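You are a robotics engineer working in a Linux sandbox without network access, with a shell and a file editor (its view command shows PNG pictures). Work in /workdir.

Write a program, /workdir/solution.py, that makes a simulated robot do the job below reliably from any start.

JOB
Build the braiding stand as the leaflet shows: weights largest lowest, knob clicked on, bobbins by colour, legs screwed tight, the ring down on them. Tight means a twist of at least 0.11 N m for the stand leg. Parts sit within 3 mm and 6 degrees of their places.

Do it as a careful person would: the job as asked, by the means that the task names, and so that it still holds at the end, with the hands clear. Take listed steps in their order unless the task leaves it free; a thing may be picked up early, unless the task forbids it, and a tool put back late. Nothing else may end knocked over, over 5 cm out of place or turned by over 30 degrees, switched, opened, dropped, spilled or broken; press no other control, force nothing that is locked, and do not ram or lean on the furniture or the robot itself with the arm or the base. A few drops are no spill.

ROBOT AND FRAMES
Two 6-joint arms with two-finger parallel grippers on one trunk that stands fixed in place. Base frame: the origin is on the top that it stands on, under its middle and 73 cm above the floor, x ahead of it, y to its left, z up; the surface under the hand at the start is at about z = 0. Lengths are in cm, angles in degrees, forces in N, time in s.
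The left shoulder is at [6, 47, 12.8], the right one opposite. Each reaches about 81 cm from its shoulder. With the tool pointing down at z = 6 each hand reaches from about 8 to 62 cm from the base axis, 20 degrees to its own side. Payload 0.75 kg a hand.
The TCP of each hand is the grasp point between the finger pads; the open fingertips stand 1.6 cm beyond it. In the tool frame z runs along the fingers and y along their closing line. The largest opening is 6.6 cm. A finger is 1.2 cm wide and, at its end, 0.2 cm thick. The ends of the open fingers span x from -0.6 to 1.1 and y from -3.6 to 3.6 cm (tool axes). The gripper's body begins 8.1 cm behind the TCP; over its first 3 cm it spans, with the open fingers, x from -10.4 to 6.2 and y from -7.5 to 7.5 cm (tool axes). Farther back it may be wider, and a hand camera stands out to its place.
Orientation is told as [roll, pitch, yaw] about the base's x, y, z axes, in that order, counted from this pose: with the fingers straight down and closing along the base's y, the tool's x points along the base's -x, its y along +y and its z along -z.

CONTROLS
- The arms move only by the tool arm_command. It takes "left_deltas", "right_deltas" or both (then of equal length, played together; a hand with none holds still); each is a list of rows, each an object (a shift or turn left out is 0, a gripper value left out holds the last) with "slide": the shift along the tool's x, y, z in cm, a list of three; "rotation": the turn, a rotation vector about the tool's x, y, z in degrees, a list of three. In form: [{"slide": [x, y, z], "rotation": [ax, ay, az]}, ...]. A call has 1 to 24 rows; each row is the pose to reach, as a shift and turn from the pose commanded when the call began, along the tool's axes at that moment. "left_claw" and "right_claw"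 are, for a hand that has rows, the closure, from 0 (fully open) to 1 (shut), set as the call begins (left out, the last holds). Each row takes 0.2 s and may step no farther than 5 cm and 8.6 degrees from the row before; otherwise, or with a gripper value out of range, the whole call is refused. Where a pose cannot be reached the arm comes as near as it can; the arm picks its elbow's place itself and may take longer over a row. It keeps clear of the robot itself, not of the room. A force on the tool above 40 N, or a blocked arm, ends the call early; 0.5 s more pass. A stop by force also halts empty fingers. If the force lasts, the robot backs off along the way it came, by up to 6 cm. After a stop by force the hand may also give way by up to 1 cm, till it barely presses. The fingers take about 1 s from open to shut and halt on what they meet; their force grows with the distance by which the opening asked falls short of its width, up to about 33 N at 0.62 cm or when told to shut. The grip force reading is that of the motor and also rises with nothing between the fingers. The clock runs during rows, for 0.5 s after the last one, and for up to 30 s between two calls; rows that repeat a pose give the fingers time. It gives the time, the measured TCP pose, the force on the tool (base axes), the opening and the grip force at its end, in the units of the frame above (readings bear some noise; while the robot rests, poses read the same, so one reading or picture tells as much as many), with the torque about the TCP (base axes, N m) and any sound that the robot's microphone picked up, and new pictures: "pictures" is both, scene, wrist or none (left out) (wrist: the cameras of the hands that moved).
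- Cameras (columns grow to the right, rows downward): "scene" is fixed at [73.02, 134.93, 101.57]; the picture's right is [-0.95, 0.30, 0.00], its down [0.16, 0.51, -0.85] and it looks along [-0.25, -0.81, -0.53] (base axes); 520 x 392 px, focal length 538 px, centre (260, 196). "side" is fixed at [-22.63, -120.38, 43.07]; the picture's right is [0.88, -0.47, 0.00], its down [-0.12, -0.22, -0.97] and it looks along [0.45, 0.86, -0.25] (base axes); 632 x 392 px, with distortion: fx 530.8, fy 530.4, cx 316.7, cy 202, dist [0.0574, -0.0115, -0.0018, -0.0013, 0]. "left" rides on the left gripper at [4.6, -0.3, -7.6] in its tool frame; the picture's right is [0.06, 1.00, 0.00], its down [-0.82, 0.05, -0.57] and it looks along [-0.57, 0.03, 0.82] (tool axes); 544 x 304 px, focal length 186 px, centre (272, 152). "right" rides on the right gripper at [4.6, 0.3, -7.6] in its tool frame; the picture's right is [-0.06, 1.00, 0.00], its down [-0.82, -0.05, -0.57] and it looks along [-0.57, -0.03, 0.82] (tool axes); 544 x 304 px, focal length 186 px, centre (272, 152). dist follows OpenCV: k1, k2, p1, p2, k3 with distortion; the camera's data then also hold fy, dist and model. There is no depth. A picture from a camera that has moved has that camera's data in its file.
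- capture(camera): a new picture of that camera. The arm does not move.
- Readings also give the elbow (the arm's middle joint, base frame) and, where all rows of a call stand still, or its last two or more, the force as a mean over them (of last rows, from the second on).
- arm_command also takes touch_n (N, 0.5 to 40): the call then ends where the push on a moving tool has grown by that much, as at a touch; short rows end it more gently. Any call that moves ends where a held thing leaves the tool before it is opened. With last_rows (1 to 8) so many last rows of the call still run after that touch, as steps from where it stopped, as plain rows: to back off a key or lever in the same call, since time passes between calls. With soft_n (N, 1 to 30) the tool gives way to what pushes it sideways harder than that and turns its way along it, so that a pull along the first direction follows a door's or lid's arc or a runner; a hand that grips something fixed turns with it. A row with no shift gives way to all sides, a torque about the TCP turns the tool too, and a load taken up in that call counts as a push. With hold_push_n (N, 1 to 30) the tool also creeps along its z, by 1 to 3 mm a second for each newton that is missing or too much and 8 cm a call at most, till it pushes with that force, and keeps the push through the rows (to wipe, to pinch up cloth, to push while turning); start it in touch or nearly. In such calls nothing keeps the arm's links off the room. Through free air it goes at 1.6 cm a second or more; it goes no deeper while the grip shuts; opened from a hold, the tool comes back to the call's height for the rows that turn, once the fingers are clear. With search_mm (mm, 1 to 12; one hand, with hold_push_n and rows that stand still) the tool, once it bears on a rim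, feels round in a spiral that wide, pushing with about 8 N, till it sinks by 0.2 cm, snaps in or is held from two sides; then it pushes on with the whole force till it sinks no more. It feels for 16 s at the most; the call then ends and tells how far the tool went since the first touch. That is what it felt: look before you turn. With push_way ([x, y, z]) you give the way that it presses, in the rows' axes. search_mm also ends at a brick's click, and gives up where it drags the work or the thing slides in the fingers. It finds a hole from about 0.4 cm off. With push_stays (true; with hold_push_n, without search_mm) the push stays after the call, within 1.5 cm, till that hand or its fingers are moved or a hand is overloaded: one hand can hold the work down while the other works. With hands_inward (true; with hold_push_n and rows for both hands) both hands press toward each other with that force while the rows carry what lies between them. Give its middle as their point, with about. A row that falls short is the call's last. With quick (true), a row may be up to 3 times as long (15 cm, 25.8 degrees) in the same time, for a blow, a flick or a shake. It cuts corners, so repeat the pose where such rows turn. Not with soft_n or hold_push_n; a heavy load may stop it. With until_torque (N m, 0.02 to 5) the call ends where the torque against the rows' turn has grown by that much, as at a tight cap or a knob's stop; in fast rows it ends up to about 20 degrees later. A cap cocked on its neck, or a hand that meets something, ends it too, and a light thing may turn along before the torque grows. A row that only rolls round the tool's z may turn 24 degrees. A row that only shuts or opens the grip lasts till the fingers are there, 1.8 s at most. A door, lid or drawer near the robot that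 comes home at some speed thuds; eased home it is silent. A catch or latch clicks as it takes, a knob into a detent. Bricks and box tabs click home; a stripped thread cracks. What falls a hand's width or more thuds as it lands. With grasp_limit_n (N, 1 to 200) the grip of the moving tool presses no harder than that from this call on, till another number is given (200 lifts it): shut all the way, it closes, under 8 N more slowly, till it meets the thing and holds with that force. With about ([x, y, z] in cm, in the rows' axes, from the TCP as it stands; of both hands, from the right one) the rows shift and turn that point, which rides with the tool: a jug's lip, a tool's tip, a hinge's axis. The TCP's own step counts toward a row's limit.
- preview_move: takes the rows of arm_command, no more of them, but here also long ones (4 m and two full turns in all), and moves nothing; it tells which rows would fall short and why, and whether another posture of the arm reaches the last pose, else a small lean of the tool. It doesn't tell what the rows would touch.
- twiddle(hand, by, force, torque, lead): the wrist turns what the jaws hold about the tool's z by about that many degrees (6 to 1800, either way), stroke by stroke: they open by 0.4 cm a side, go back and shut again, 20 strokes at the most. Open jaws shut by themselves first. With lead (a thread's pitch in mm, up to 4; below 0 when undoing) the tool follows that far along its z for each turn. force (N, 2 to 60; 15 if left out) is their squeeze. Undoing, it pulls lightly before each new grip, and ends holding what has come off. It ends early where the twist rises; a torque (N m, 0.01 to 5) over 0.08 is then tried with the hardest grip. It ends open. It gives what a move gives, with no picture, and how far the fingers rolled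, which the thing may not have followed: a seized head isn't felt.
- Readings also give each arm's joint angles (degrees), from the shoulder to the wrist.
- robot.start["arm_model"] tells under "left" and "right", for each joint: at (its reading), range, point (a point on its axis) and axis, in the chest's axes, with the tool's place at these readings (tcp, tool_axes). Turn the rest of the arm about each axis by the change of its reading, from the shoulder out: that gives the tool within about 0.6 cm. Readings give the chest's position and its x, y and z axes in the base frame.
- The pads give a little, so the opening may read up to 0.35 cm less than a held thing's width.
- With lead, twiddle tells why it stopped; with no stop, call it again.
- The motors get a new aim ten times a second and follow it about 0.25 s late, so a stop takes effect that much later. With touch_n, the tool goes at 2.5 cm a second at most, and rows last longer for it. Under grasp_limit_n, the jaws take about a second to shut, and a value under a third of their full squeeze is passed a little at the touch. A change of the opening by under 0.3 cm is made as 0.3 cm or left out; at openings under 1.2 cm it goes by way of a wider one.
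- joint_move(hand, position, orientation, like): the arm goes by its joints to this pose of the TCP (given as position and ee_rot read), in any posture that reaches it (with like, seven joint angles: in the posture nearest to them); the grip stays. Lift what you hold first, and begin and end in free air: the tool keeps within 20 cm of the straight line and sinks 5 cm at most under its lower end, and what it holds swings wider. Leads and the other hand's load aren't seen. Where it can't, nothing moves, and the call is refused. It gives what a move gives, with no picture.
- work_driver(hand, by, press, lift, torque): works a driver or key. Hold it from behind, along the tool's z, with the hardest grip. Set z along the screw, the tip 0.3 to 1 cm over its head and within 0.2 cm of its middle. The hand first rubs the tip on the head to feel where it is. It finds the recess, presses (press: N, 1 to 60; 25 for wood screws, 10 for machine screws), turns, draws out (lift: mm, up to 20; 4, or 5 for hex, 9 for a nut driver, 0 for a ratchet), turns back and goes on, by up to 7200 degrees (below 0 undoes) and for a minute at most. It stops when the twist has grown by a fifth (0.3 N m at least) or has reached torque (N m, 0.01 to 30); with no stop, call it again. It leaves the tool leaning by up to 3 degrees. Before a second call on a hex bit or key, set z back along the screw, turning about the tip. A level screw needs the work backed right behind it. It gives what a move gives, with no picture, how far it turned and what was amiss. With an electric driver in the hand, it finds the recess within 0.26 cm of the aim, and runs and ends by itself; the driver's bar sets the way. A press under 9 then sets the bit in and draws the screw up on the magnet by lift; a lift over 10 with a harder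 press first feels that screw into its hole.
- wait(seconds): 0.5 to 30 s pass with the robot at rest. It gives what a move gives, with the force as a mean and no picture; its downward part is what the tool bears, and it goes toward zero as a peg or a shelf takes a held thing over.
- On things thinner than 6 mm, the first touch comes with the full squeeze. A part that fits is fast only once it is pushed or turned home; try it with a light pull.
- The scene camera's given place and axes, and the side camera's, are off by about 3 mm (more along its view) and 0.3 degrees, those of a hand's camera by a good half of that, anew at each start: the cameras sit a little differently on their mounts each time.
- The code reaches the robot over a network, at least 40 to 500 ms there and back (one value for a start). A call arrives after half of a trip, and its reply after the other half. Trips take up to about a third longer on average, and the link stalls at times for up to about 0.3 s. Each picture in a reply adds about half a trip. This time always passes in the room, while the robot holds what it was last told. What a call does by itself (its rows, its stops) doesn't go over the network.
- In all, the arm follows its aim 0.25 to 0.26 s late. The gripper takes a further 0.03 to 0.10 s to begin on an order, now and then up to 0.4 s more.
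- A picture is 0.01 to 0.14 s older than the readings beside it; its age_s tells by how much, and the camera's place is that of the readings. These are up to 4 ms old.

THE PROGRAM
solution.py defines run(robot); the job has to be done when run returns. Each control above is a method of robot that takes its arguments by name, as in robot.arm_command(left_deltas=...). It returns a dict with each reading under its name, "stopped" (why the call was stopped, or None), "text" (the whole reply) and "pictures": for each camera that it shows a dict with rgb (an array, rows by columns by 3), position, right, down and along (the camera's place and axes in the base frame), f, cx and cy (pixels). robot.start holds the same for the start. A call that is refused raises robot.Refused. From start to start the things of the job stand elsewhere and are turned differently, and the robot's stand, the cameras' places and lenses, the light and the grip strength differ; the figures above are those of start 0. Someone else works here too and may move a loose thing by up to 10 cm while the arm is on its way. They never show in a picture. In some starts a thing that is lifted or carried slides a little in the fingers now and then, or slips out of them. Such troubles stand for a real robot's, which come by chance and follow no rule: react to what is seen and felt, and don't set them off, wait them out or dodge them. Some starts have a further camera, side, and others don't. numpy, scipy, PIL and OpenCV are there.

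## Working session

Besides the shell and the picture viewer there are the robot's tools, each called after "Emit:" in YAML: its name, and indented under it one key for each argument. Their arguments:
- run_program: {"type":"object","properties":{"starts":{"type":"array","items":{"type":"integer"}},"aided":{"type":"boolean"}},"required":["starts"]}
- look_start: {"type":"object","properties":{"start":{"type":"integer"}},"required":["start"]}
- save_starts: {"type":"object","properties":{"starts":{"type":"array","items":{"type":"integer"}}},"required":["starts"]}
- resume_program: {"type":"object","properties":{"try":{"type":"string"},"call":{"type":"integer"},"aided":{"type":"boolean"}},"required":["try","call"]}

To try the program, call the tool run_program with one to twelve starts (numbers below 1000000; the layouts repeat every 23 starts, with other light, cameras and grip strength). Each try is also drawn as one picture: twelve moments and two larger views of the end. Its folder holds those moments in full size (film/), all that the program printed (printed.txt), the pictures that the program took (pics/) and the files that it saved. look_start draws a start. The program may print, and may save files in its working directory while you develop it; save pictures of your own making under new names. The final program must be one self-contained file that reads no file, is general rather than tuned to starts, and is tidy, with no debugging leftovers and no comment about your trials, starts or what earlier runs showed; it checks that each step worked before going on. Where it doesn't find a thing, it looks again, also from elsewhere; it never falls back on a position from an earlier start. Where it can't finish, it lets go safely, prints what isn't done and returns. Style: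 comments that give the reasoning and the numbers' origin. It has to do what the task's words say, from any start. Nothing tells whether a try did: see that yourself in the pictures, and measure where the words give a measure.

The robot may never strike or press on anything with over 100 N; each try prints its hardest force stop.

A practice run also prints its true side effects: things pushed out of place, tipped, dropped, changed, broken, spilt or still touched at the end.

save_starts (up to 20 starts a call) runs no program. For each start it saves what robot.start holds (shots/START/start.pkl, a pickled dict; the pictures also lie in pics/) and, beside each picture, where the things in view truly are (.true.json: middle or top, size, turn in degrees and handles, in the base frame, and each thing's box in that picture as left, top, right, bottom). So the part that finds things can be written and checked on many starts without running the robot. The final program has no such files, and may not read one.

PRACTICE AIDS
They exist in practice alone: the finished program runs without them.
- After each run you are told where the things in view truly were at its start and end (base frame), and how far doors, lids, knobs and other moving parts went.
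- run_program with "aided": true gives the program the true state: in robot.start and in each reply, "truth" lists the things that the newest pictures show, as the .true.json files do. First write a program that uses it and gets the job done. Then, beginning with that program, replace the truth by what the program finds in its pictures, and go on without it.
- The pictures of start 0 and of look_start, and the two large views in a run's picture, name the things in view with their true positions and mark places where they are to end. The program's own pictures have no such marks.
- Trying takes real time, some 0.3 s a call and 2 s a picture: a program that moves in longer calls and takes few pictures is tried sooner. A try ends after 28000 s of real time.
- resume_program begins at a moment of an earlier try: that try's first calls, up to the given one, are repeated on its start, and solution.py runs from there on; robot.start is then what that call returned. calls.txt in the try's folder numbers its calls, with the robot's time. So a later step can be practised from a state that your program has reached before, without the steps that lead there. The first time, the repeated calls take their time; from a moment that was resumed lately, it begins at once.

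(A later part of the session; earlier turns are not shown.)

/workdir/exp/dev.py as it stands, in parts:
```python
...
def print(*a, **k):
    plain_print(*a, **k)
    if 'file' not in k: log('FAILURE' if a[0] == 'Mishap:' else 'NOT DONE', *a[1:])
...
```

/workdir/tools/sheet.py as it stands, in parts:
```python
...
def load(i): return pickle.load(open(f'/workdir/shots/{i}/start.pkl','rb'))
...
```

View /workdir/view/a.png

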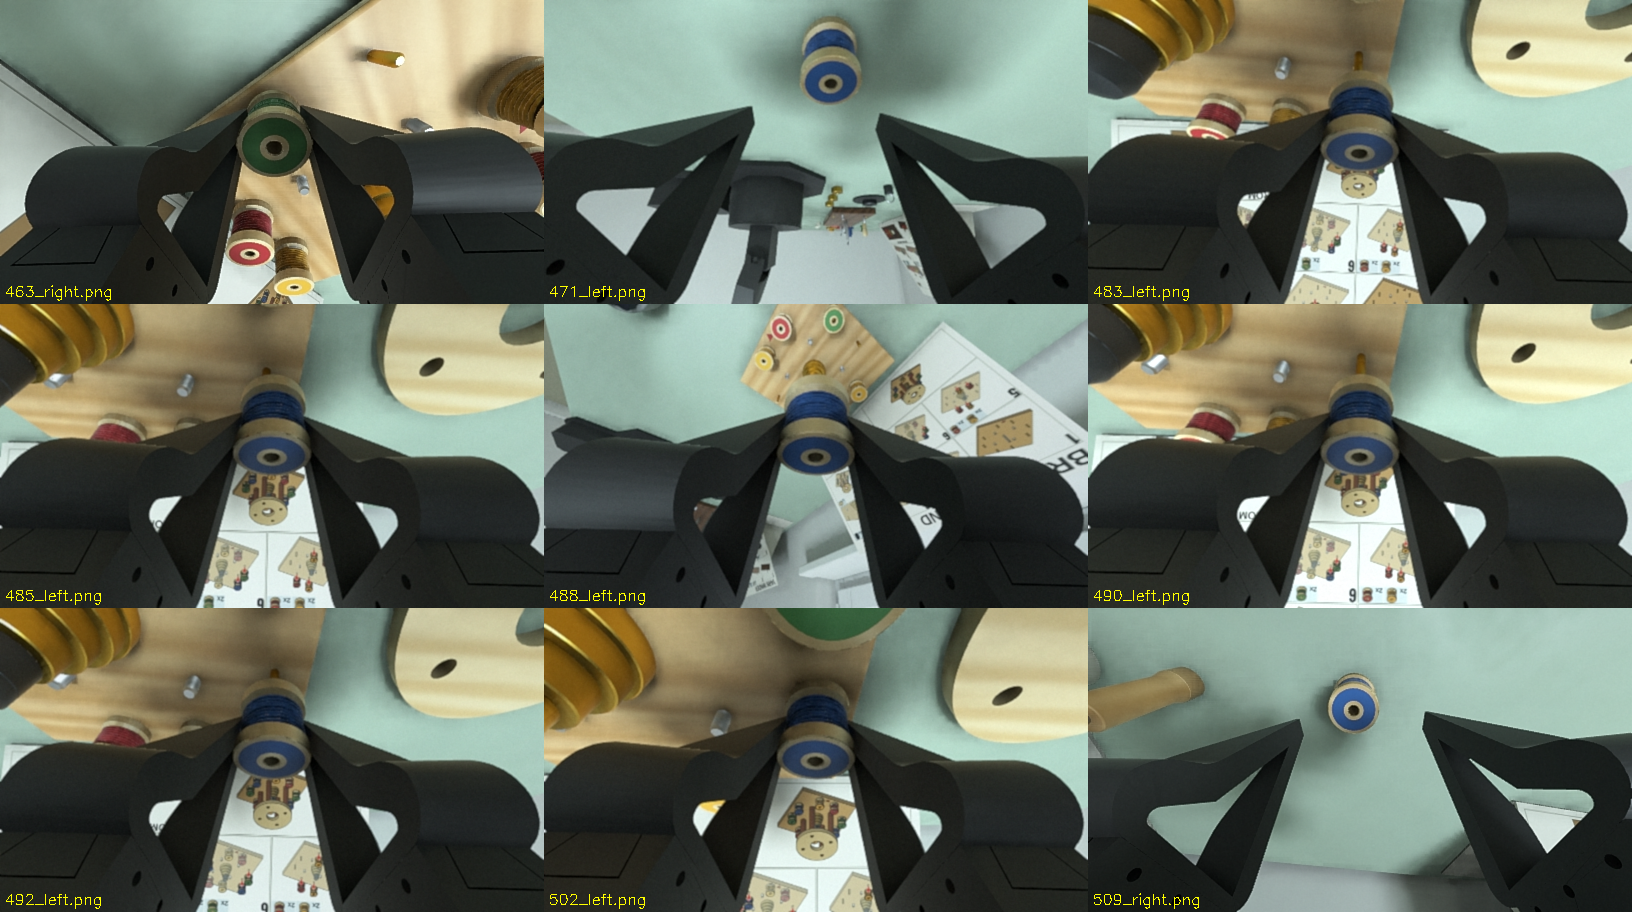

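Emit:
run_program:
  starts: [242,243,244,245,246,247,248,249,250,251,252,253]

```text
start 242: the program ran to its end; ended at 1671 s after 854 calls; force stops 0; side effects: none; picture: runs/055_start242/film.png
truly, at the start (base frame, cm): braiding stand base middle [32.7, -0.4, 4.1], turned -88.0 degrees; largest counterweight middle [7.3, -17.1, 0.6], turned 65.0 degrees; large counterweight middle [23.5, -22.6, 0.6], turned -168.0 degrees; small counterweight middle [43.0, -43.3, 0.6], turned 73.0 degrees; smallest counterweight middle [42.4, -18.1, 0.6], turned 19.0 degrees; braiding bobbin middle [41.2, -25.0, 1.8], turned 116.0 degrees; braiding bobbin middle [22.8, -43.3, 1.8], turned 79.0 degrees; braiding bobbin middle [13.9, -5.6, 1.8], turned 53.0 degrees; braiding bobbin middle [31.4, -24.3, 1.8], turned -43.0 degrees; braiding bobbin middle [31.0, -39.4, 1.8], turned -108.0 degrees; braiding bobbin middle [25.7, -33.3, 1.8], turned -171.0 degrees; braiding bobbin middle [18.9, -37.9, 1.8], turned -1.0 degrees; braiding bobbin middle [33.6, -16.5, 1.8], turned 160.0 degrees; top ring middle [41.1, 28.0, 0.8], turned -75.0 degrees; weight knob middle [57.4, -28.0, 1.1], turned 4.0 degrees; stand leg middle [25.6, 36.7, 8.7], turned -97.0 degrees
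truly, at the end (base frame, cm): braiding stand base middle [32.3, -1.0, 4.1], turned -90.0 degrees; largest counterweight middle [32.3, -1.0, 2.8], turned 78.0 degrees; large counterweight middle [32.3, -1.0, 4.0], turned -122.0 degrees; small counterweight middle [32.3, -1.0, 5.2], turned 133.0 degrees; smallest counterweight middle [32.4, -0.9, 6.4], turned 19.0 degrees; braiding bobbin middle [41.5, -4.0, 4.0], turned 145.0 degrees; braiding bobbin middle [23.1, 2.1, 4.0], turned 173.0 degrees; braiding bobbin middle [41.5, 2.2, 4.0], turned 53.0 degrees; braiding bobbin middle [23.2, -4.1, 4.0], turned 8.0 degrees; braiding bobbin middle [29.3, -10.2, 4.0], turned -105.0 degrees; braiding bobbin middle [35.4, 8.3, 4.0], turned -156.0 degrees; braiding bobbin middle [35.4, -10.1, 4.0], turned -22.0 degrees; braiding bobbin middle [29.2, 8.2, 4.0], turned 161.0 degrees; top ring middle [32.3, -1.0, 16.0], turned -180.0 degrees; weight knob middle [32.3, -1.0, 8.2], turned -55.0 degrees; stand leg middle [36.3, -4.9, 9.5], turned -111.0 degrees

start 243: the program ran to its end; ended at 1553 s after 893 calls; force stops 0; side effects: none; picture: runs/055_start243/film.png
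truly, at the start (base frame, cm): braiding stand base middle [35.2, 9.2, 4.1], turned -89.0 degrees; largest counterweight middle [41.7, -28.7, 0.6], turned -106.0 degrees; large counterweight middle [6.6, -23.6, 0.6], turned 114.0 degrees; small counterweight middle [49.2, -24.0, 0.6], turned -118.0 degrees; smallest counterweight middle [44.4, -9.5, 0.6], turned -161.0 degrees; braiding bobbin middle [51.6, -17.0, 1.8], turned 17.0 degrees; braiding bobbin middle [13.7, -29.6, 1.8], turned -26.0 degrees; braiding bobbin middle [11.2, 2.8, 1.8], turned -12.0 degrees; braiding bobbin middle [28.1, -27.6, 1.8], turned 82.0 degrees; braiding bobbin middle [43.2, -39.6, 1.8], turned -170.0 degrees; braiding bobbin middle [34.0, -20.0, 1.8], turned 46.0 degrees; braiding bobbin middle [12.4, -17.3, 1.8], turned -86.0 degrees; braiding bobbin middle [29.8, -10.8, 1.8], turned 29.0 degrees; top ring middle [40.4, 36.0, 0.8], turned -83.0 degrees; weight knob middle [54.5, -29.7, 1.1], turned -100.0 degrees; stand leg middle [10.7, 32.8, 8.7], turned -74.0 degrees
truly, at the end (base frame, cm): braiding stand base middle [35.1, 9.2, 4.1], turned -89.0 degrees; largest counterweight middle [35.2, 9.2, 2.8], turned -106.0 degrees; large counterweight middle [35.1, 9.2, 4.0], turned 40.0 degrees; small counterweight middle [35.1, 9.2, 5.2], turned -104.0 degrees; smallest counterweight middle [35.1, 9.2, 6.4], turned -146.0 degrees; braiding bobbin middle [44.4, 6.3, 4.0], turned 38.0 degrees; braiding bobbin middle [25.9, 12.1, 4.0], turned -129.0 degrees; braiding bobbin middle [44.3, 12.5, 4.0], turned 76.0 degrees; braiding bobbin middle [25.9, 5.9, 4.0], turned 109.0 degrees; braiding bobbin middle [32.2, -0.1, 4.0], turned -127.0 degrees; braiding bobbin middle [38.1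, 18.4, 4.0], turned 84.0 degrees; braiding bobbin middle [38.4, 0.0, 4.0], turned -95.0 degrees; braiding bobbin middle [31.9, 18.3, 4.0], turned 45.0 degrees; top ring middle [35.2, 9.1, 16.0], turned -90.0 degrees; weight knob middle [35.1, 9.2, 8.2], turned -54.0 degrees; stand leg middle [39.2, 5.2, 9.5], turned -87.0 degrees
Mishap: the left arm was stopped: stopped in row 8 (left hand): the held thing left the tool; the commanded pose is now the measured one

start 244: the program ran to its end; ended at 1676 s after 837 calls; force stops 0; side effects: none; picture: runs/055_start244/film.png
truly, at the start (base frame, cm): braiding stand base middle [32.7, 10.0, 4.1], turned -88.0 degrees; largest counterweight middle [9.4, -17.1, 0.6], turned 8.0 degrees; large counterweight middle [60.2, -24.2, 0.6], turned 103.0 degrees; small counterweight middle [44.0, -10.4, 0.6], turned -32.0 degrees; smallest counterweight middle [25.2, -33.7, 0.6], turned -46.0 degrees; braiding bobbin middle [24.9, -12.1, 1.8], turned 87.0 degrees; braiding bobbin middle [18.5, -27.0, 1.8], turned 77.0 degrees; braiding bobbin middle [9.8, -1.0, 1.8], turned -117.0 degrees; braiding bobbin middle [33.4, -14.9, 1.8], turned -71.0 degrees; braiding bobbin middle [45.1, -29.6, 1.8], turned -118.0 degrees; braiding bobbin middle [19.5, -18.8, 1.8], turned 113.0 degrees; braiding bobbin middle [32.3, -27.6, 1.8], turned -110.0 degrees; braiding bobbin middle [22.1, -6.4, 1.8], turned -125.0 degrees; top ring middle [37.4, 34.6, 0.8], turned -74.0 degrees; weight knob middle [50.5, -17.8, 1.1], turned 118.0 degrees; stand leg middle [22.2, 43.2, 8.7], turned -72.0 degrees
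truly, at the end (base frame, cm): braiding stand base middle [32.5, 10.5, 4.1], turned -87.0 degrees; largest counterweight middle [32.5, 10.5, 2.8], turned 11.0 degrees; large counterweight middle [32.5, 10.5, 4.0], turned 106.0 degrees; small counterweight middle [32.5, 10.5, 5.2], turned -14.0 degrees; smallest counterweight middle [32.5, 10.5, 6.4], turned -59.0 degrees; braiding bobbin middle [41.8, 7.9, 4.0], turned 83.0 degrees; braiding bobbin middle [23.2, 13.1, 4.0], turned 141.0 degrees; braiding bobbin middle [41.5, 14.1, 4.0], turned 27.0 degrees; braiding bobbin middle [23.5, 6.9, 4.0], turned -36.0 degrees; braiding bobbin middle [29.9, 1.1, 4.0], turned -123.0 degrees; braiding bobbin middle [35.1, 19.9, 4.0], turned -168.0 degrees; braiding bobbin middle [36.1, 1.5, 4.0], turned -78.0 degrees; braiding bobbin middle [28.9, 19.5, 4.0], turned -94.0 degrees; top ring middle [32.5, 10.6, 16.0], turned -87.0 degrees; weight knob middle [32.5, 10.5, 8.2], turned 151.0 degrees; stand leg middle [28.3, 14.3, 9.5], turned -123.0 degrees

start 245: the program ran to its end; ended at 1375 s after 828 calls; force stops 0; side effects: none; picture: runs/055_start245/film.png
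truly, at the start (base frame, cm): braiding stand base middle [34.4, -1.4, 4.1], turned -90.0 degrees; largest counterweight middle [6.5, -21.5, 0.6], turned -148.0 degrees; large counterweight middle [42.1, -20.4, 0.6], turned -100.0 degrees; small counterweight middle [50.4, -30.9, 0.6], turned 35.0 degrees; smallest counterweight middle [22.9, -48.4, 0.6], turned 41.0 degrees; braiding bobbin middle [29.0, -25.0, 1.8], turned 113.0 degrees; braiding bobbin middle [19.5, -35.7, 1.8], turned -86.0 degrees; braiding bobbin middle [13.6, -9.5, 1.8], turned -110.0 degrees; braiding bobbin middle [37.9, -28.3, 1.8], turned -85.0 degrees; braiding bobbin middle [32.2, -38.9, 1.8], turned -91.0 degrees; braiding bobbin middle [17.3, -22.7, 1.8], turned 178.0 degrees; braiding bobbin middle [26.2, -32.9, 1.8], turned -126.0 degrees; braiding bobbin middle [30.5, -18.5, 1.8], turned -117.0 degrees; top ring middle [40.8, 27.6, 0.8], turned 1.0 degrees; weight knob middle [41.5, -36.8, 1.1], turned -78.0 degrees; stand leg middle [12.7, 29.7, 8.7], turned -93.0 degrees
truly, at the end (base frame, cm): braiding stand base middle [34.0, -1.1, 4.1], turned -89.0 degrees; largest counterweight middle [34.0, -1.1, 2.8], turned -148.0 degrees; large counterweight middle [34.0, -1.1, 4.0], turned -57.0 degrees; small counterweight middle [34.1, -1.0, 5.2], turned 78.0 degrees; smallest counterweight middle [34.1, -1.1, 6.4], turned -155.0 degrees; braiding bobbin middle [43.3, -4.1, 4.0], turned 129.0 degrees; braiding bobbin middle [24.8, 2.0, 4.0], turned -52.0 degrees; braiding bobbin middle [43.1, 2.2, 4.0], turned -65.0 degrees; braiding bobbin middle [24.9, -4.2, 4.0], turned -37.0 degrees; braiding bobbin middle [37.0, 8.1, 4.0], turned 21.0 degrees; braiding bobbin middle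 [31.0, -10.3, 4.0], turned 128.0 degrees; braiding bobbin middle [37.3, -10.2, 4.0], turned -111.0 degrees; braiding bobbin middle [30.8, 8.1, 4.0], turned -95.0 degrees; top ring middle [34.0, -1.1, 16.0], turned -89.0 degrees; weight knob middle [34.0, -1.1, 8.2], turned -33.0 degrees; stand leg middle [38.1, -5.0, 9.5], turned -70.0 degrees

start 246: the program ran to its end; ended at 1699 s after 992 calls; force stops 0; side effects: none; picture: runs/055_start246/film.png
truly, at the start (base frame, cm): braiding stand base middle [29.0, -1.4, 4.1], turned 85.0 degrees; largest counterweight middle [42.7, -32.3, 0.6], turned -86.0 degrees; large counterweight middle [19.9, -46.9, 0.6], turned 70.0 degrees; small counterweight middle [43.2, -18.8, 0.6], turned -121.0 degrees; smallest counterweight middle [41.4, -46.2, 0.6], turned 90.0 degrees; braiding bobbin middle [31.9, -24.5, 1.8], turned -83.0 degrees; braiding bobbin middle [27.0, -42.4, 1.8], turned 95.0 degrees; braiding bobbin middle [21.1, -20.2, 1.8], turned -88.0 degrees; braiding bobbin middle [32.4, -34.4, 1.8], turned -124.0 degrees; braiding bobbin middle [35.4, -46.7, 1.8], turned -124.0 degrees; braiding bobbin middle [3.8, -17.0, 1.8], turned 101.0 degrees; braiding bobbin middle [19.4, -32.8, 1.8], turned -97.0 degrees; braiding bobbin middle [32.3, -18.2, 1.8], turned -89.0 degrees; top ring middle [41.1, 26.4, 0.8], turned -88.0 degrees; weight knob middle [36.3, -40.5, 1.1], turned -92.0 degrees; stand leg middle [23.0, 37.8, 8.7], turned -99.0 degrees
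truly, at the end (base frame, cm):

start 247: the program ran to its end; ended at 1413 s after 846 calls; force stops 0; side effects: none; picture: runs/055_start247/film.png
truly, at the start (base frame, cm): braiding stand base middle [26.4, 5.1, 4.1], turned -84.0 degrees; largest counterweight middle [8.9, -26.1, 0.6], turned 110.0 degrees; large counterweight middle [59.7, -25.0, 0.6], turned 150.0 degrees; small counterweight middle [41.1, -23.9, 0.6], turned 81.0 degrees; smallest counterweight middle [8.6, -9.3, 0.6], turned 102.0 degrees; braiding bobbin middle [35.1, -21.0, 1.8], turned -95.0 degrees; braiding bobbin middle [19.5, -36.3, 1.8], turned 148.0 degrees; braiding bobbin middle [17.5, -14.4, 1.8], turned 149.0 degrees; braiding bobbin middle [46.2, -17.7, 1.8], turned 137.0 degrees; braiding bobbin middle [46.8, -43.1, 1.8], turned -30.0 degrees; braiding bobbin middle [28.2, -16.9, 1.8], turned -118.0 degrees; braiding bobbin middle [35.1, -30.3, 1.8], turned -147.0 degrees; braiding bobbin middle [38.7, -11.9, 1.8], turned -78.0 degrees; top ring middle [40.4, 32.0, 0.8], turned -99.0 degrees; weight knob middle [50.2, -31.7, 1.1], turned 179.0 degrees; stand leg middle [25.9, 40.8, 8.7], turned -92.0 degrees
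truly, at the end (base frame, cm): braiding stand base middle [26.4, 5.4, 4.1], turned -80.0 degrees; largest counterweight middle [26.5, 5.3, 2.8], turned 117.0 degrees; large counterweight middle [26.5, 5.4, 4.0], turned -156.0 degrees; small counterweight middle [26.4, 5.4, 5.2], turned 150.0 degrees; smallest counterweight middle [26.4, 5.4, 6.4], turned 114.0 degrees; braiding bobbin middle [36.0, 3.8, 4.0], turned -72.0 degrees; braiding bobbin middle [16.9, 6.8, 4.0], turned -158.0 degrees; braiding bobbin middle [34.9, 10.0, 4.0], turned 174.0 degrees; braiding bobbin middle [17.9, 0.7, 4.0], turned 151.0 degrees; braiding bobbin middle [24.9, -4.2, 4.0], turned -51.0 degrees; braiding bobbin middle [27.9, 15.0, 4.0], turned -102.0 degrees; braiding bobbin middle [31.0, -3.2, 4.0], turned -107.0 degrees; braiding bobbin middle [21.8, 13.9, 4.0], turned -25.0 degrees; top ring middle [26.4, 5.3, 16.0], turned -170.0 degrees; weight knob middle [26.4, 5.4, 8.2], turned -126.0 degrees; stand leg middle [21.8, 8.6, 9.5], turned -167.0 degrees

start 248: the program ran to its end; ended at 1652 s after 851 calls; force stops 0; side effects: none; picture: runs/055_start248/film.png
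truly, at the start (base frame, cm): braiding stand base middle [27.8, -1.8, 4.1], turned 89.0 degrees; largest counterweight middle [46.2, -48.2, 0.6], turned -165.0 degrees; large counterweight middle [53.6, -33.1, 0.6], turned 147.0 degrees; small counterweight middle [15.6, -34.1, 0.6], turned 124.0 degrees; smallest counterweight middle [47.4, -24.5, 0.6], turned 44.0 degrees; braiding bobbin middle [42.2, -18.9, 1.8], turned -103.0 degrees; braiding bobbin middle [19.0, -41.2, 1.8], turned -87.0 degrees; braiding bobbin middle [17.5, -19.0, 1.8], turned 112.0 degrees; braiding bobbin middle [37.3, -34.3, 1.8], turned 117.0 degrees; braiding bobbin middle [26.2, -43.3, 1.8], turned -18.0 degrees; braiding bobbin middle [26.7, -20.7, 1.8], turned 11.0 degrees; braiding bobbin middle [29.4, -32.7, 1.8], turned 4.0 degrees; braiding bobbin middle [45.6, -8.1, 1.8], turned 167.0 degrees; top ring middle [36.7, 23.9, 0.8], turned -64.0 degrees; weight knob middle [60.6, -27.0, 1.1], turned 160.0 degrees; stand leg middle [15.9, 33.8, 8.7], turned -80.0 degrees
truly, at the end (base frame, cm): braiding stand base middle [27.4, -1.9, 4.1], turned 90.0 degrees; largest counterweight middle [27.4, -2.0, 2.8], turned -136.0 degrees; large counterweight middle [27.4, -1.9, 4.0], turned -152.0 degrees; small counterweight middle [27.5, -1.9, 5.2], turned 160.0 degrees; smallest counterweight middle [27.4, -2.0, 6.4], turned 120.0 degrees; braiding bobbin middle [36.6, -5.0, 4.0], turned -99.0 degrees; braiding bobbin middle [18.2, 1.1, 4.0], turned 24.0 degrees; braiding bobbin middle [36.5, 1.2, 4.0], turned 94.0 degrees; braiding bobbin middle [18.3, -5.1, 4.0], turned -172.0 degrees; braiding bobbin middle [24.4, -11.1, 4.0], turned -18.0 degrees; braiding bobbin middle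 [30.5, 7.3, 4.0], turned 39.0 degrees; braiding bobbin middle [24.4, 7.3, 4.0], turned 53.0 degrees; braiding bobbin middle [30.5, -11.1, 4.0], turned 172.0 degrees; top ring middle [27.4, -1.9, 16.0], turned -90.0 degrees; weight knob middle [27.4, -1.9, 8.2], turned -81.0 degrees; stand leg middle [31.4, -5.9, 9.5], turned -79.0 degrees

start 249: the program ran to its end; ended at 1416 s after 846 calls; force stops 0; side effects: none; picture: runs/055_start249/film.png
truly, at the start (base frame, cm): braiding stand base middle [36.9, -0.7, 4.1], turned -84.0 degrees; largest counterweight middle [48.3, -43.9, 0.6], turned 176.0 degrees; large counterweight middle [11.7, -2.5, 0.6], turned 30.0 degrees; small counterweight middle [47.9, -23.9, 0.6], turned 167.0 degrees; smallest counterweight middle [40.1, -44.6, 0.6], turned 72.0 degrees; braiding bobbin middle [38.8, -25.6, 1.8], turned -100.0 degrees; braiding bobbin middle [23.2, -37.8, 1.8], turned 55.0 degrees; braiding bobbin middle [14.9, -10.6, 1.8], turned -137.0 degrees; braiding bobbin middle [21.7, -24.3, 1.8], turned 2.0 degrees; braiding bobbin middle [37.1, -35.2, 1.8], turned 114.0 degrees; braiding bobbin middle [12.3, -26.1, 1.8], turned 174.0 degrees; braiding bobbin middle [30.8, -35.4, 1.8], turned -76.0 degrees; braiding bobbin middle [30.9, -20.0, 1.8], turned -85.0 degrees; top ring middle [40.1, 31.3, 0.8], turned 107.0 degrees; weight knob middle [56.4, -30.9, 1.1], turned 13.0 degrees; stand leg middle [24.4, 33.5, 8.7], turned -109.0 degrees
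truly, at the end (base frame, cm): braiding stand base middle [36.8, -1.2, 4.1], turned -84.0 degrees; largest counterweight middle [36.8, -1.2, 2.8], turned -88.0 degrees; large counterweight middle [36.8, -1.2, 4.0], turned -39.0 degrees; small counterweight middle [36.8, -1.2, 5.2], turned 157.0 degrees; smallest counterweight middle [36.8, -1.2, 6.4], turned 142.0 degrees; braiding bobbin middle [46.3, -3.4, 4.0], turned -77.0 degrees; braiding bobbin middle [27.4, 1.0, 4.0], turned 88.0 degrees; braiding bobbin middle [45.6, 2.8, 4.0], turned -121.0 degrees; braiding bobbin middle [28.0, -5.3, 4.0], turned -16.0 degrees; braiding bobbin middle [34.7, -10.7, 4.0], turned 134.0 degrees; braiding bobbin middle [39.0, 8.2, 4.0], turned 165.0 degrees; braiding bobbin middle [40.8, -10.1, 4.0], turned -61.0 degrees; braiding bobbin middle [32.8, 7.6, 4.0], turned -63.0 degrees; top ring middle [36.9, -1.3, 16.0], turned 6.0 degrees; weight knob middle [36.8, -1.2, 8.2], turned 34.0 degrees; stand leg middle [41.2, -4.8, 9.5], turned -87.0 degrees

start 250: the program ran to its end; ended at 1506 s after 878 calls; force stops 0; side effects: none; picture: runs/055_start250/film.png
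truly, at the start (base frame, cm): braiding stand base middle [33.4, -2.1, 4.1], turned -93.0 degrees; largest counterweight middle [45.3, -25.5, 0.6], turned -155.0 degrees; large counterweight middle [40.6, -43.9, 0.6], turned 169.0 degrees; small counterweight middle [59.7, -38.5, 0.6], turned 4.0 degrees; smallest counterweight middle [26.4, -36.7, 0.6], turned 99.0 degrees; braiding bobbin middle [41.1, -18.2, 1.8], turned -75.0 degrees; braiding bobbin middle [20.3, -45.0, 1.8], turned 109.0 degrees; braiding bobbin middle [17.1, -10.0, 1.8], turned -91.0 degrees; braiding bobbin middle [30.5, -26.4, 1.8], turned 122.0 degrees; braiding bobbin middle [37.0, -37.7, 1.8], turned -19.0 degrees; braiding bobbin middle [13.8, -23.9, 1.8], turned 178.0 degrees; braiding bobbin middle [5.5, -28.1, 1.8], turned -29.0 degrees; braiding bobbin middle [35.1, -18.9, 1.8], turned -14.0 degrees; top ring middle [37.0, 25.7, 0.8], turned -41.0 degrees; weight knob middle [43.4, -38.1, 1.1], turned -87.0 degrees; stand leg middle [11.1, 32.4, 8.7], turned -69.0 degrees
truly, at the end (base frame, cm): braiding stand base middle [32.8, -2.8, 4.1], turned -93.0 degrees; largest counterweight middle [32.8, -2.8, 2.8], turned -51.0 degrees; large counterweight middle [32.7, -2.8, 4.0], turned -89.0 degrees; small counterweight middle [32.7, -2.8, 5.2], turned -88.0 degrees; smallest counterweight middle [32.7, -2.8, 6.4], turned 130.0 degrees; braiding bobbin middle [41.7, -6.3, 4.0], turned -61.0 degrees; braiding bobbin middle [23.8, 0.7, 4.0], turned -26.0 degrees; braiding bobbin middle [42.0, -0.1, 4.0], turned -116.0 degrees; braiding bobbin middle [23.5, -5.5, 4.0], turned 165.0 degrees; braiding bobbin middle [29.2, -11.8, 4.0], turned -10.0 degrees; braiding bobbin middle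 [36.3, 6.3, 4.0], turned 161.0 degrees; braiding bobbin middle [35.4, -12.2, 4.0], turned -69.0 degrees; braiding bobbin middle [30.1, 6.5, 4.0], turned -13.0 degrees; top ring middle [32.8, -2.8, 16.0], turned -3.0 degrees; weight knob middle [32.8, -2.8, 8.2], turned -53.0 degrees; stand leg middle [28.6, -6.6, 9.5], turned 49.0 degrees
Mishap: the right arm fell short of a pose

start 251: the program ran to its end; ended at 1577 s after 865 calls; force stops 0; side effects: none; picture: runs/055_start251/film.png
truly, at the start (base frame, cm): braiding stand base middle [24.4, -1.3, 4.1], turned 7.0 degrees; largest counterweight middle [28.1, -45.6, 0.6], turned 88.0 degrees; large counterweight middle [39.4, -46.4, 0.6], turned 158.0 degrees; small counterweight middle [54.0, -39.8, 0.6], turned -139.0 degrees; smallest counterweight middle [46.5, -12.5, 0.6], turned -87.0 degrees; braiding bobbin middle [35.6, -18.6, 1.8], turned -173.0 degrees; braiding bobbin middle [24.8, -37.6, 1.8], turned 20.0 degrees; braiding bobbin middle [14.5, -19.1, 1.8], turned 32.0 degrees; braiding bobbin middle [45.4, -21.2, 1.8], turned -89.0 degrees; braiding bobbin middle [36.2, -31.5, 1.8], turned -109.0 degrees; braiding bobbin middle [29.1, -26.9, 1.8], turned 106.0 degrees; braiding bobbin middle [7.4, -29.7, 1.8], turned 23.0 degrees; braiding bobbin middle [28.4, -20.4, 1.8], turned -94.0 degrees; top ring middle [37.6, 29.5, 0.8], turned -55.0 degrees; weight knob middle [48.2, -34.4, 1.1], turned -102.0 degrees; stand leg middle [7.7, 30.7, 8.7], turned -51.0 degrees
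truly, at the end (base frame, cm): braiding stand base middle [24.4, -1.6, 4.1], turned 8.0 degrees; largest counterweight middle [24.4, -1.6, 2.8], turned 154.0 degrees; large counterweight middle [24.4, -1.7, 4.0], turned -119.0 degrees; small counterweight middle [24.4, -1.6, 5.2], turned -71.0 degrees; smallest counterweight middle [24.4, -1.6, 6.4], turned -65.0 degrees; braiding bobbin middle [26.3, 7.9, 4.0], turned -179.0 degrees; braiding bobbin middle [22.6, -11.1, 4.0], turned 28.0 degrees; braiding bobbin middle [28.7, -10.3, 4.0], turned 10.0 degrees; braiding bobbin middle [20.2, 7.1, 4.0], turned -46.0 degrees; braiding bobbin middle [33.9, -3.5, 4.0], turned -72.0 degrees; braiding bobbin middle [14.9, 0.2, 4.0], turned 133.0 degrees; braiding bobbin middle [15.8, -5.9, 4.0], turned 46.0 degrees; braiding bobbin middle [33.1, 2.7, 4.0], turned -100.0 degrees; top ring middle [24.4, -1.6, 16.0], turned -83.0 degrees; weight knob middle [24.4, -1.6, 8.2], turned -47.0 degrees; stand leg middle [28.9, -5.1, 9.5], turned -42.0 degrees

start 252: the program ran to its end; ended at 1636 s after 830 calls; force stops 0; side effects: none; picture: runs/055_start252/film.png
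truly, at the start (base frame, cm): braiding stand base middle [34.0, -1.0, 4.1], turned -90.0 degrees; largest counterweight middle [42.9, -37.3, 0.6], turned 45.0 degrees; large counterweight middle [5.4, -15.7, 0.6], turned 160.0 degrees; small counterweight middle [12.9, -19.7, 0.6], turned 38.0 degrees; smallest counterweight middle [11.5, -4.6, 0.6], turned -26.0 degrees; braiding bobbin middle [30.9, -26.2, 1.8], turned -97.0 degrees; braiding bobbin middle [16.5, -32.8, 1.8], turned -64.0 degrees; braiding bobbin middle [18.0, -5.0, 1.8], turned -59.0 degrees; braiding bobbin middle [32.4, -31.5, 1.8], turned -175.0 degrees; braiding bobbin middle [28.4, -39.9, 1.8], turned -57.0 degrees; braiding bobbin middle [28.5, -19.4, 1.8], turned -73.0 degrees; braiding bobbin middle [22.9, -27.5, 1.8], turned -98.0 degrees; braiding bobbin middle [42.6, -17.3, 1.8], turned 115.0 degrees; top ring middle [46.9, 26.5, 0.8], turned -50.0 degrees; weight knob middle [40.6, -23.8, 1.1], turned 56.0 degrees; stand leg middle [16.9, 32.2, 8.7], turned -80.0 degrees
truly, at the end (base frame, cm): braiding stand base middle [33.3, -1.6, 4.1], turned -91.0 degrees; largest counterweight middle [33.4, -1.6, 2.8], turned 36.0 degrees; large counterweight middle [33.3, -1.6, 4.0], turned 156.0 degrees; smallest counterweight middle [33.3, -1.5, 6.4], turned 17.0 degrees; braiding bobbin middle [42.5, -4.9, 4.0], turned -99.0 degrees; braiding bobbin middle [24.2, 1.7, 4.0], turned -54.0 degrees; braiding bobbin middle [42.6, 1.3, 4.0], turned -90.0 degrees; braiding bobbin middle [24.0, -4.5, 4.0], turned 169.0 degrees; braiding bobbin middle [30.0, -10.7, 4.0], turned -40.0 degrees; braiding bobbin middle [36.6, 7.5, 4.0], turned -71.0 degrees; braiding bobbin middle [30.4, 7.7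, 4.0], turned -85.0 degrees; braiding bobbin middle [36.3, -10.8, 4.0], turned 102.0 degrees; top ring middle [33.3, -1.7, 16.0], turned -1.0 degrees; weight knob middle [33.3, -1.6, 8.2], turned 69.0 degrees; stand leg middle [37.2, -5.7, 9.5], turned -111.0 degrees; stand leg middle [29.2, -5.5, 9.5], turned -81.0 degrees

start 253: the program ran to its end; ended at 1464 s after 806 calls; force stops 0; side effects: none; picture: runs/055_start253/film.png
truly, at the start (base frame, cm): braiding stand base middle [36.2, -2.0, 4.1], turned -83.0 degrees; largest counterweight middle [44.3, -38.5, 0.6], turned -36.0 degrees; large counterweight middle [53.6, -28.7, 0.6], turned -22.0 degrees; small counterweight middle [25.0, -34.1, 0.6], turned -127.0 degrees; smallest counterweight middle [31.5, -47.4, 0.6], turned 113.0 degrees; braiding bobbin middle [42.1, -19.8, 1.8], turned -119.0 degrees; braiding bobbin middle [23.2, -46.2, 1.8], turned -7.0 degrees; braiding bobbin middle [11.7, -11.2, 1.8], turned 109.0 degrees; braiding bobbin middle [35.5, -34.9, 1.8], turned -150.0 degrees; braiding bobbin middle [25.9, -40.5, 1.8], turned 104.0 degrees; braiding bobbin middle [13.2, -22.5, 1.8], turned -109.0 degrees; braiding bobbin middle [23.3, -25.1, 1.8], turned 32.0 degrees; braiding bobbin middle [34.1, -19.7, 1.8], turned -63.0 degrees; top ring middle [39.9, 26.7, 0.8], turned -68.0 degrees; weight knob middle [47.3, -27.9, 1.1], turned -88.0 degrees; stand leg middle [19.1, 31.9, 8.7], turned -105.0 degrees
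truly, at the end (base frame, cm): braiding stand base middle [35.8, -2.5, 4.1], turned -84.0 degrees; largest counterweight middle [35.8, -2.6, 2.8], turned 45.0 degrees; large counterweight middle [35.8, -2.6, 4.0], turned -59.0 degrees; small counterweight middle [35.8, -2.5, 5.2], turned -122.0 degrees; braiding bobbin middle [45.4, -4.6, 4.0], turned -97.0 degrees; braiding bobbin middle [26.3, -0.5, 4.0], turned 89.0 degrees; braiding bobbin middle [44.7, 1.6, 4.0], turned 148.0 degrees; braiding bobbin middle [27.0, -6.6, 4.0], turned -129.0 degrees; braiding bobbin middle [33.7, -12.0, 4.0], turned 110.0 degrees; braiding bobbin middle [37.9, 6.9, 4.0], turned -176.0 degrees; braiding bobbin middle [39.9, -11.3, 4.0], turned 29.0 degrees; braiding bobbin middle [31.7, 6.3, 4.0], turned -46.0 degrees; top ring middle [35.8, -2.6, 16.0], turned -84.0 degrees; weight knob middle [35.8, -2.5, 8.2], turned -37.0 degrees; stand leg middle [40.3, -6.1, 9.5], turned -115.0 degrees; stand leg middle [32.3, -7.0, 9.5], turned -96.0 degrees
```

```bash
cd /workdir && for d in runs/055*; do echo $d: $(cat $d/printed.txt); done; tail -8 runs/055_start246/calls.txt; cp runs/055_start246/film.png view/a.png
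```

```text
runs/055_start242:
runs/055_start243: Mishap: the left arm was stopped: stopped in row 8 (left hand): the held thing left the tool; the commanded pose is now the measured one
runs/055_start244:
runs/055_start245:
runs/055_start246:
runs/055_start247:
runs/055_start248:
runs/055_start249:
runs/055_start250: Mishap: the right arm fell short of a pose
runs/055_start251:
runs/055_start252:
runs/055_start253:
985 1687.5 s arm_command
986 1688.5 s arm_command
987 1689.5 s arm_command
988 1690.4 s arm_command
989 1691.4 s arm_command
990 1692.5 s arm_command
991 1698.0 s arm_command
992 1699.0 s arm_command
```

View /workdir/view/a.png

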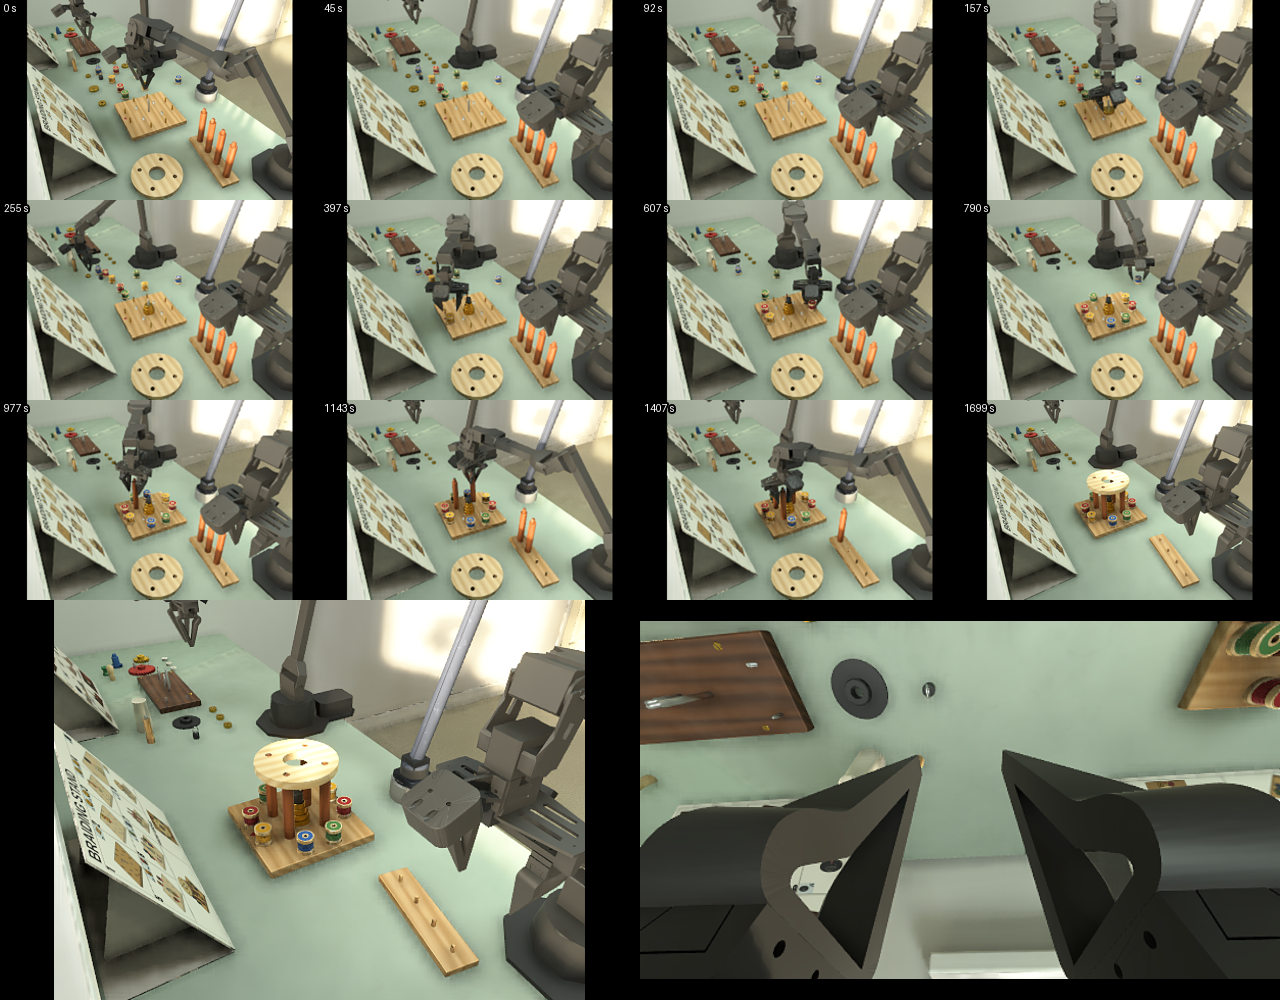

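```bash
cd /workdir && python3 - <<'E'
import glob,json,cv2,numpy as np
def pics(s): return sorted(glob.glob('/workdir/runs/055_start%s/pics/*.png'%s),key=lambda p:int(p.split('/')[-1].split('_')[0]))
def lab(f,s=''):
    im=cv2.resize(cv2.imread(f),(544,304)); cv2.putText(im,s+' '+f.split('/')[-1],(4,296),0,.5,(0,255,255),1); return im
im=cv2.imread(sorted(glob.glob('runs/055_start246/film/*'))[-1])
a=cv2.resize(im[125:285,160:446],(544,304),interpolation=cv2.INTER_CUBIC)
f=pics(246); ims=[a,lab(f[-5],'246'),lab(f[-1],'246')]
for s in (243,250):
    f=pics(s)
    hi=[k for k,x in enumerate(f) if int(x.split('/')[-1].split('_')[0])>85 and json.load(open(x[:-4]+'.json'))['position'][2]>36]
    print(s,[f[k].split('/')[-1] for k in hi])
    k=hi[0]; ims+=[lab(x,str(s)) for x in f[k-2:k+4]]
cv2.imwrite('/workdir/view/a.png',np.vstack([np.hstack(ims[i:i+3]) for i in range(0,len(ims),3)]))
E
```

```text
243 ['886_left.png', '897_left.png', '899_left.png', '901_left.png', '903_left.png', '905_left.png', '908_left.png']
250 ['392_right.png']
```

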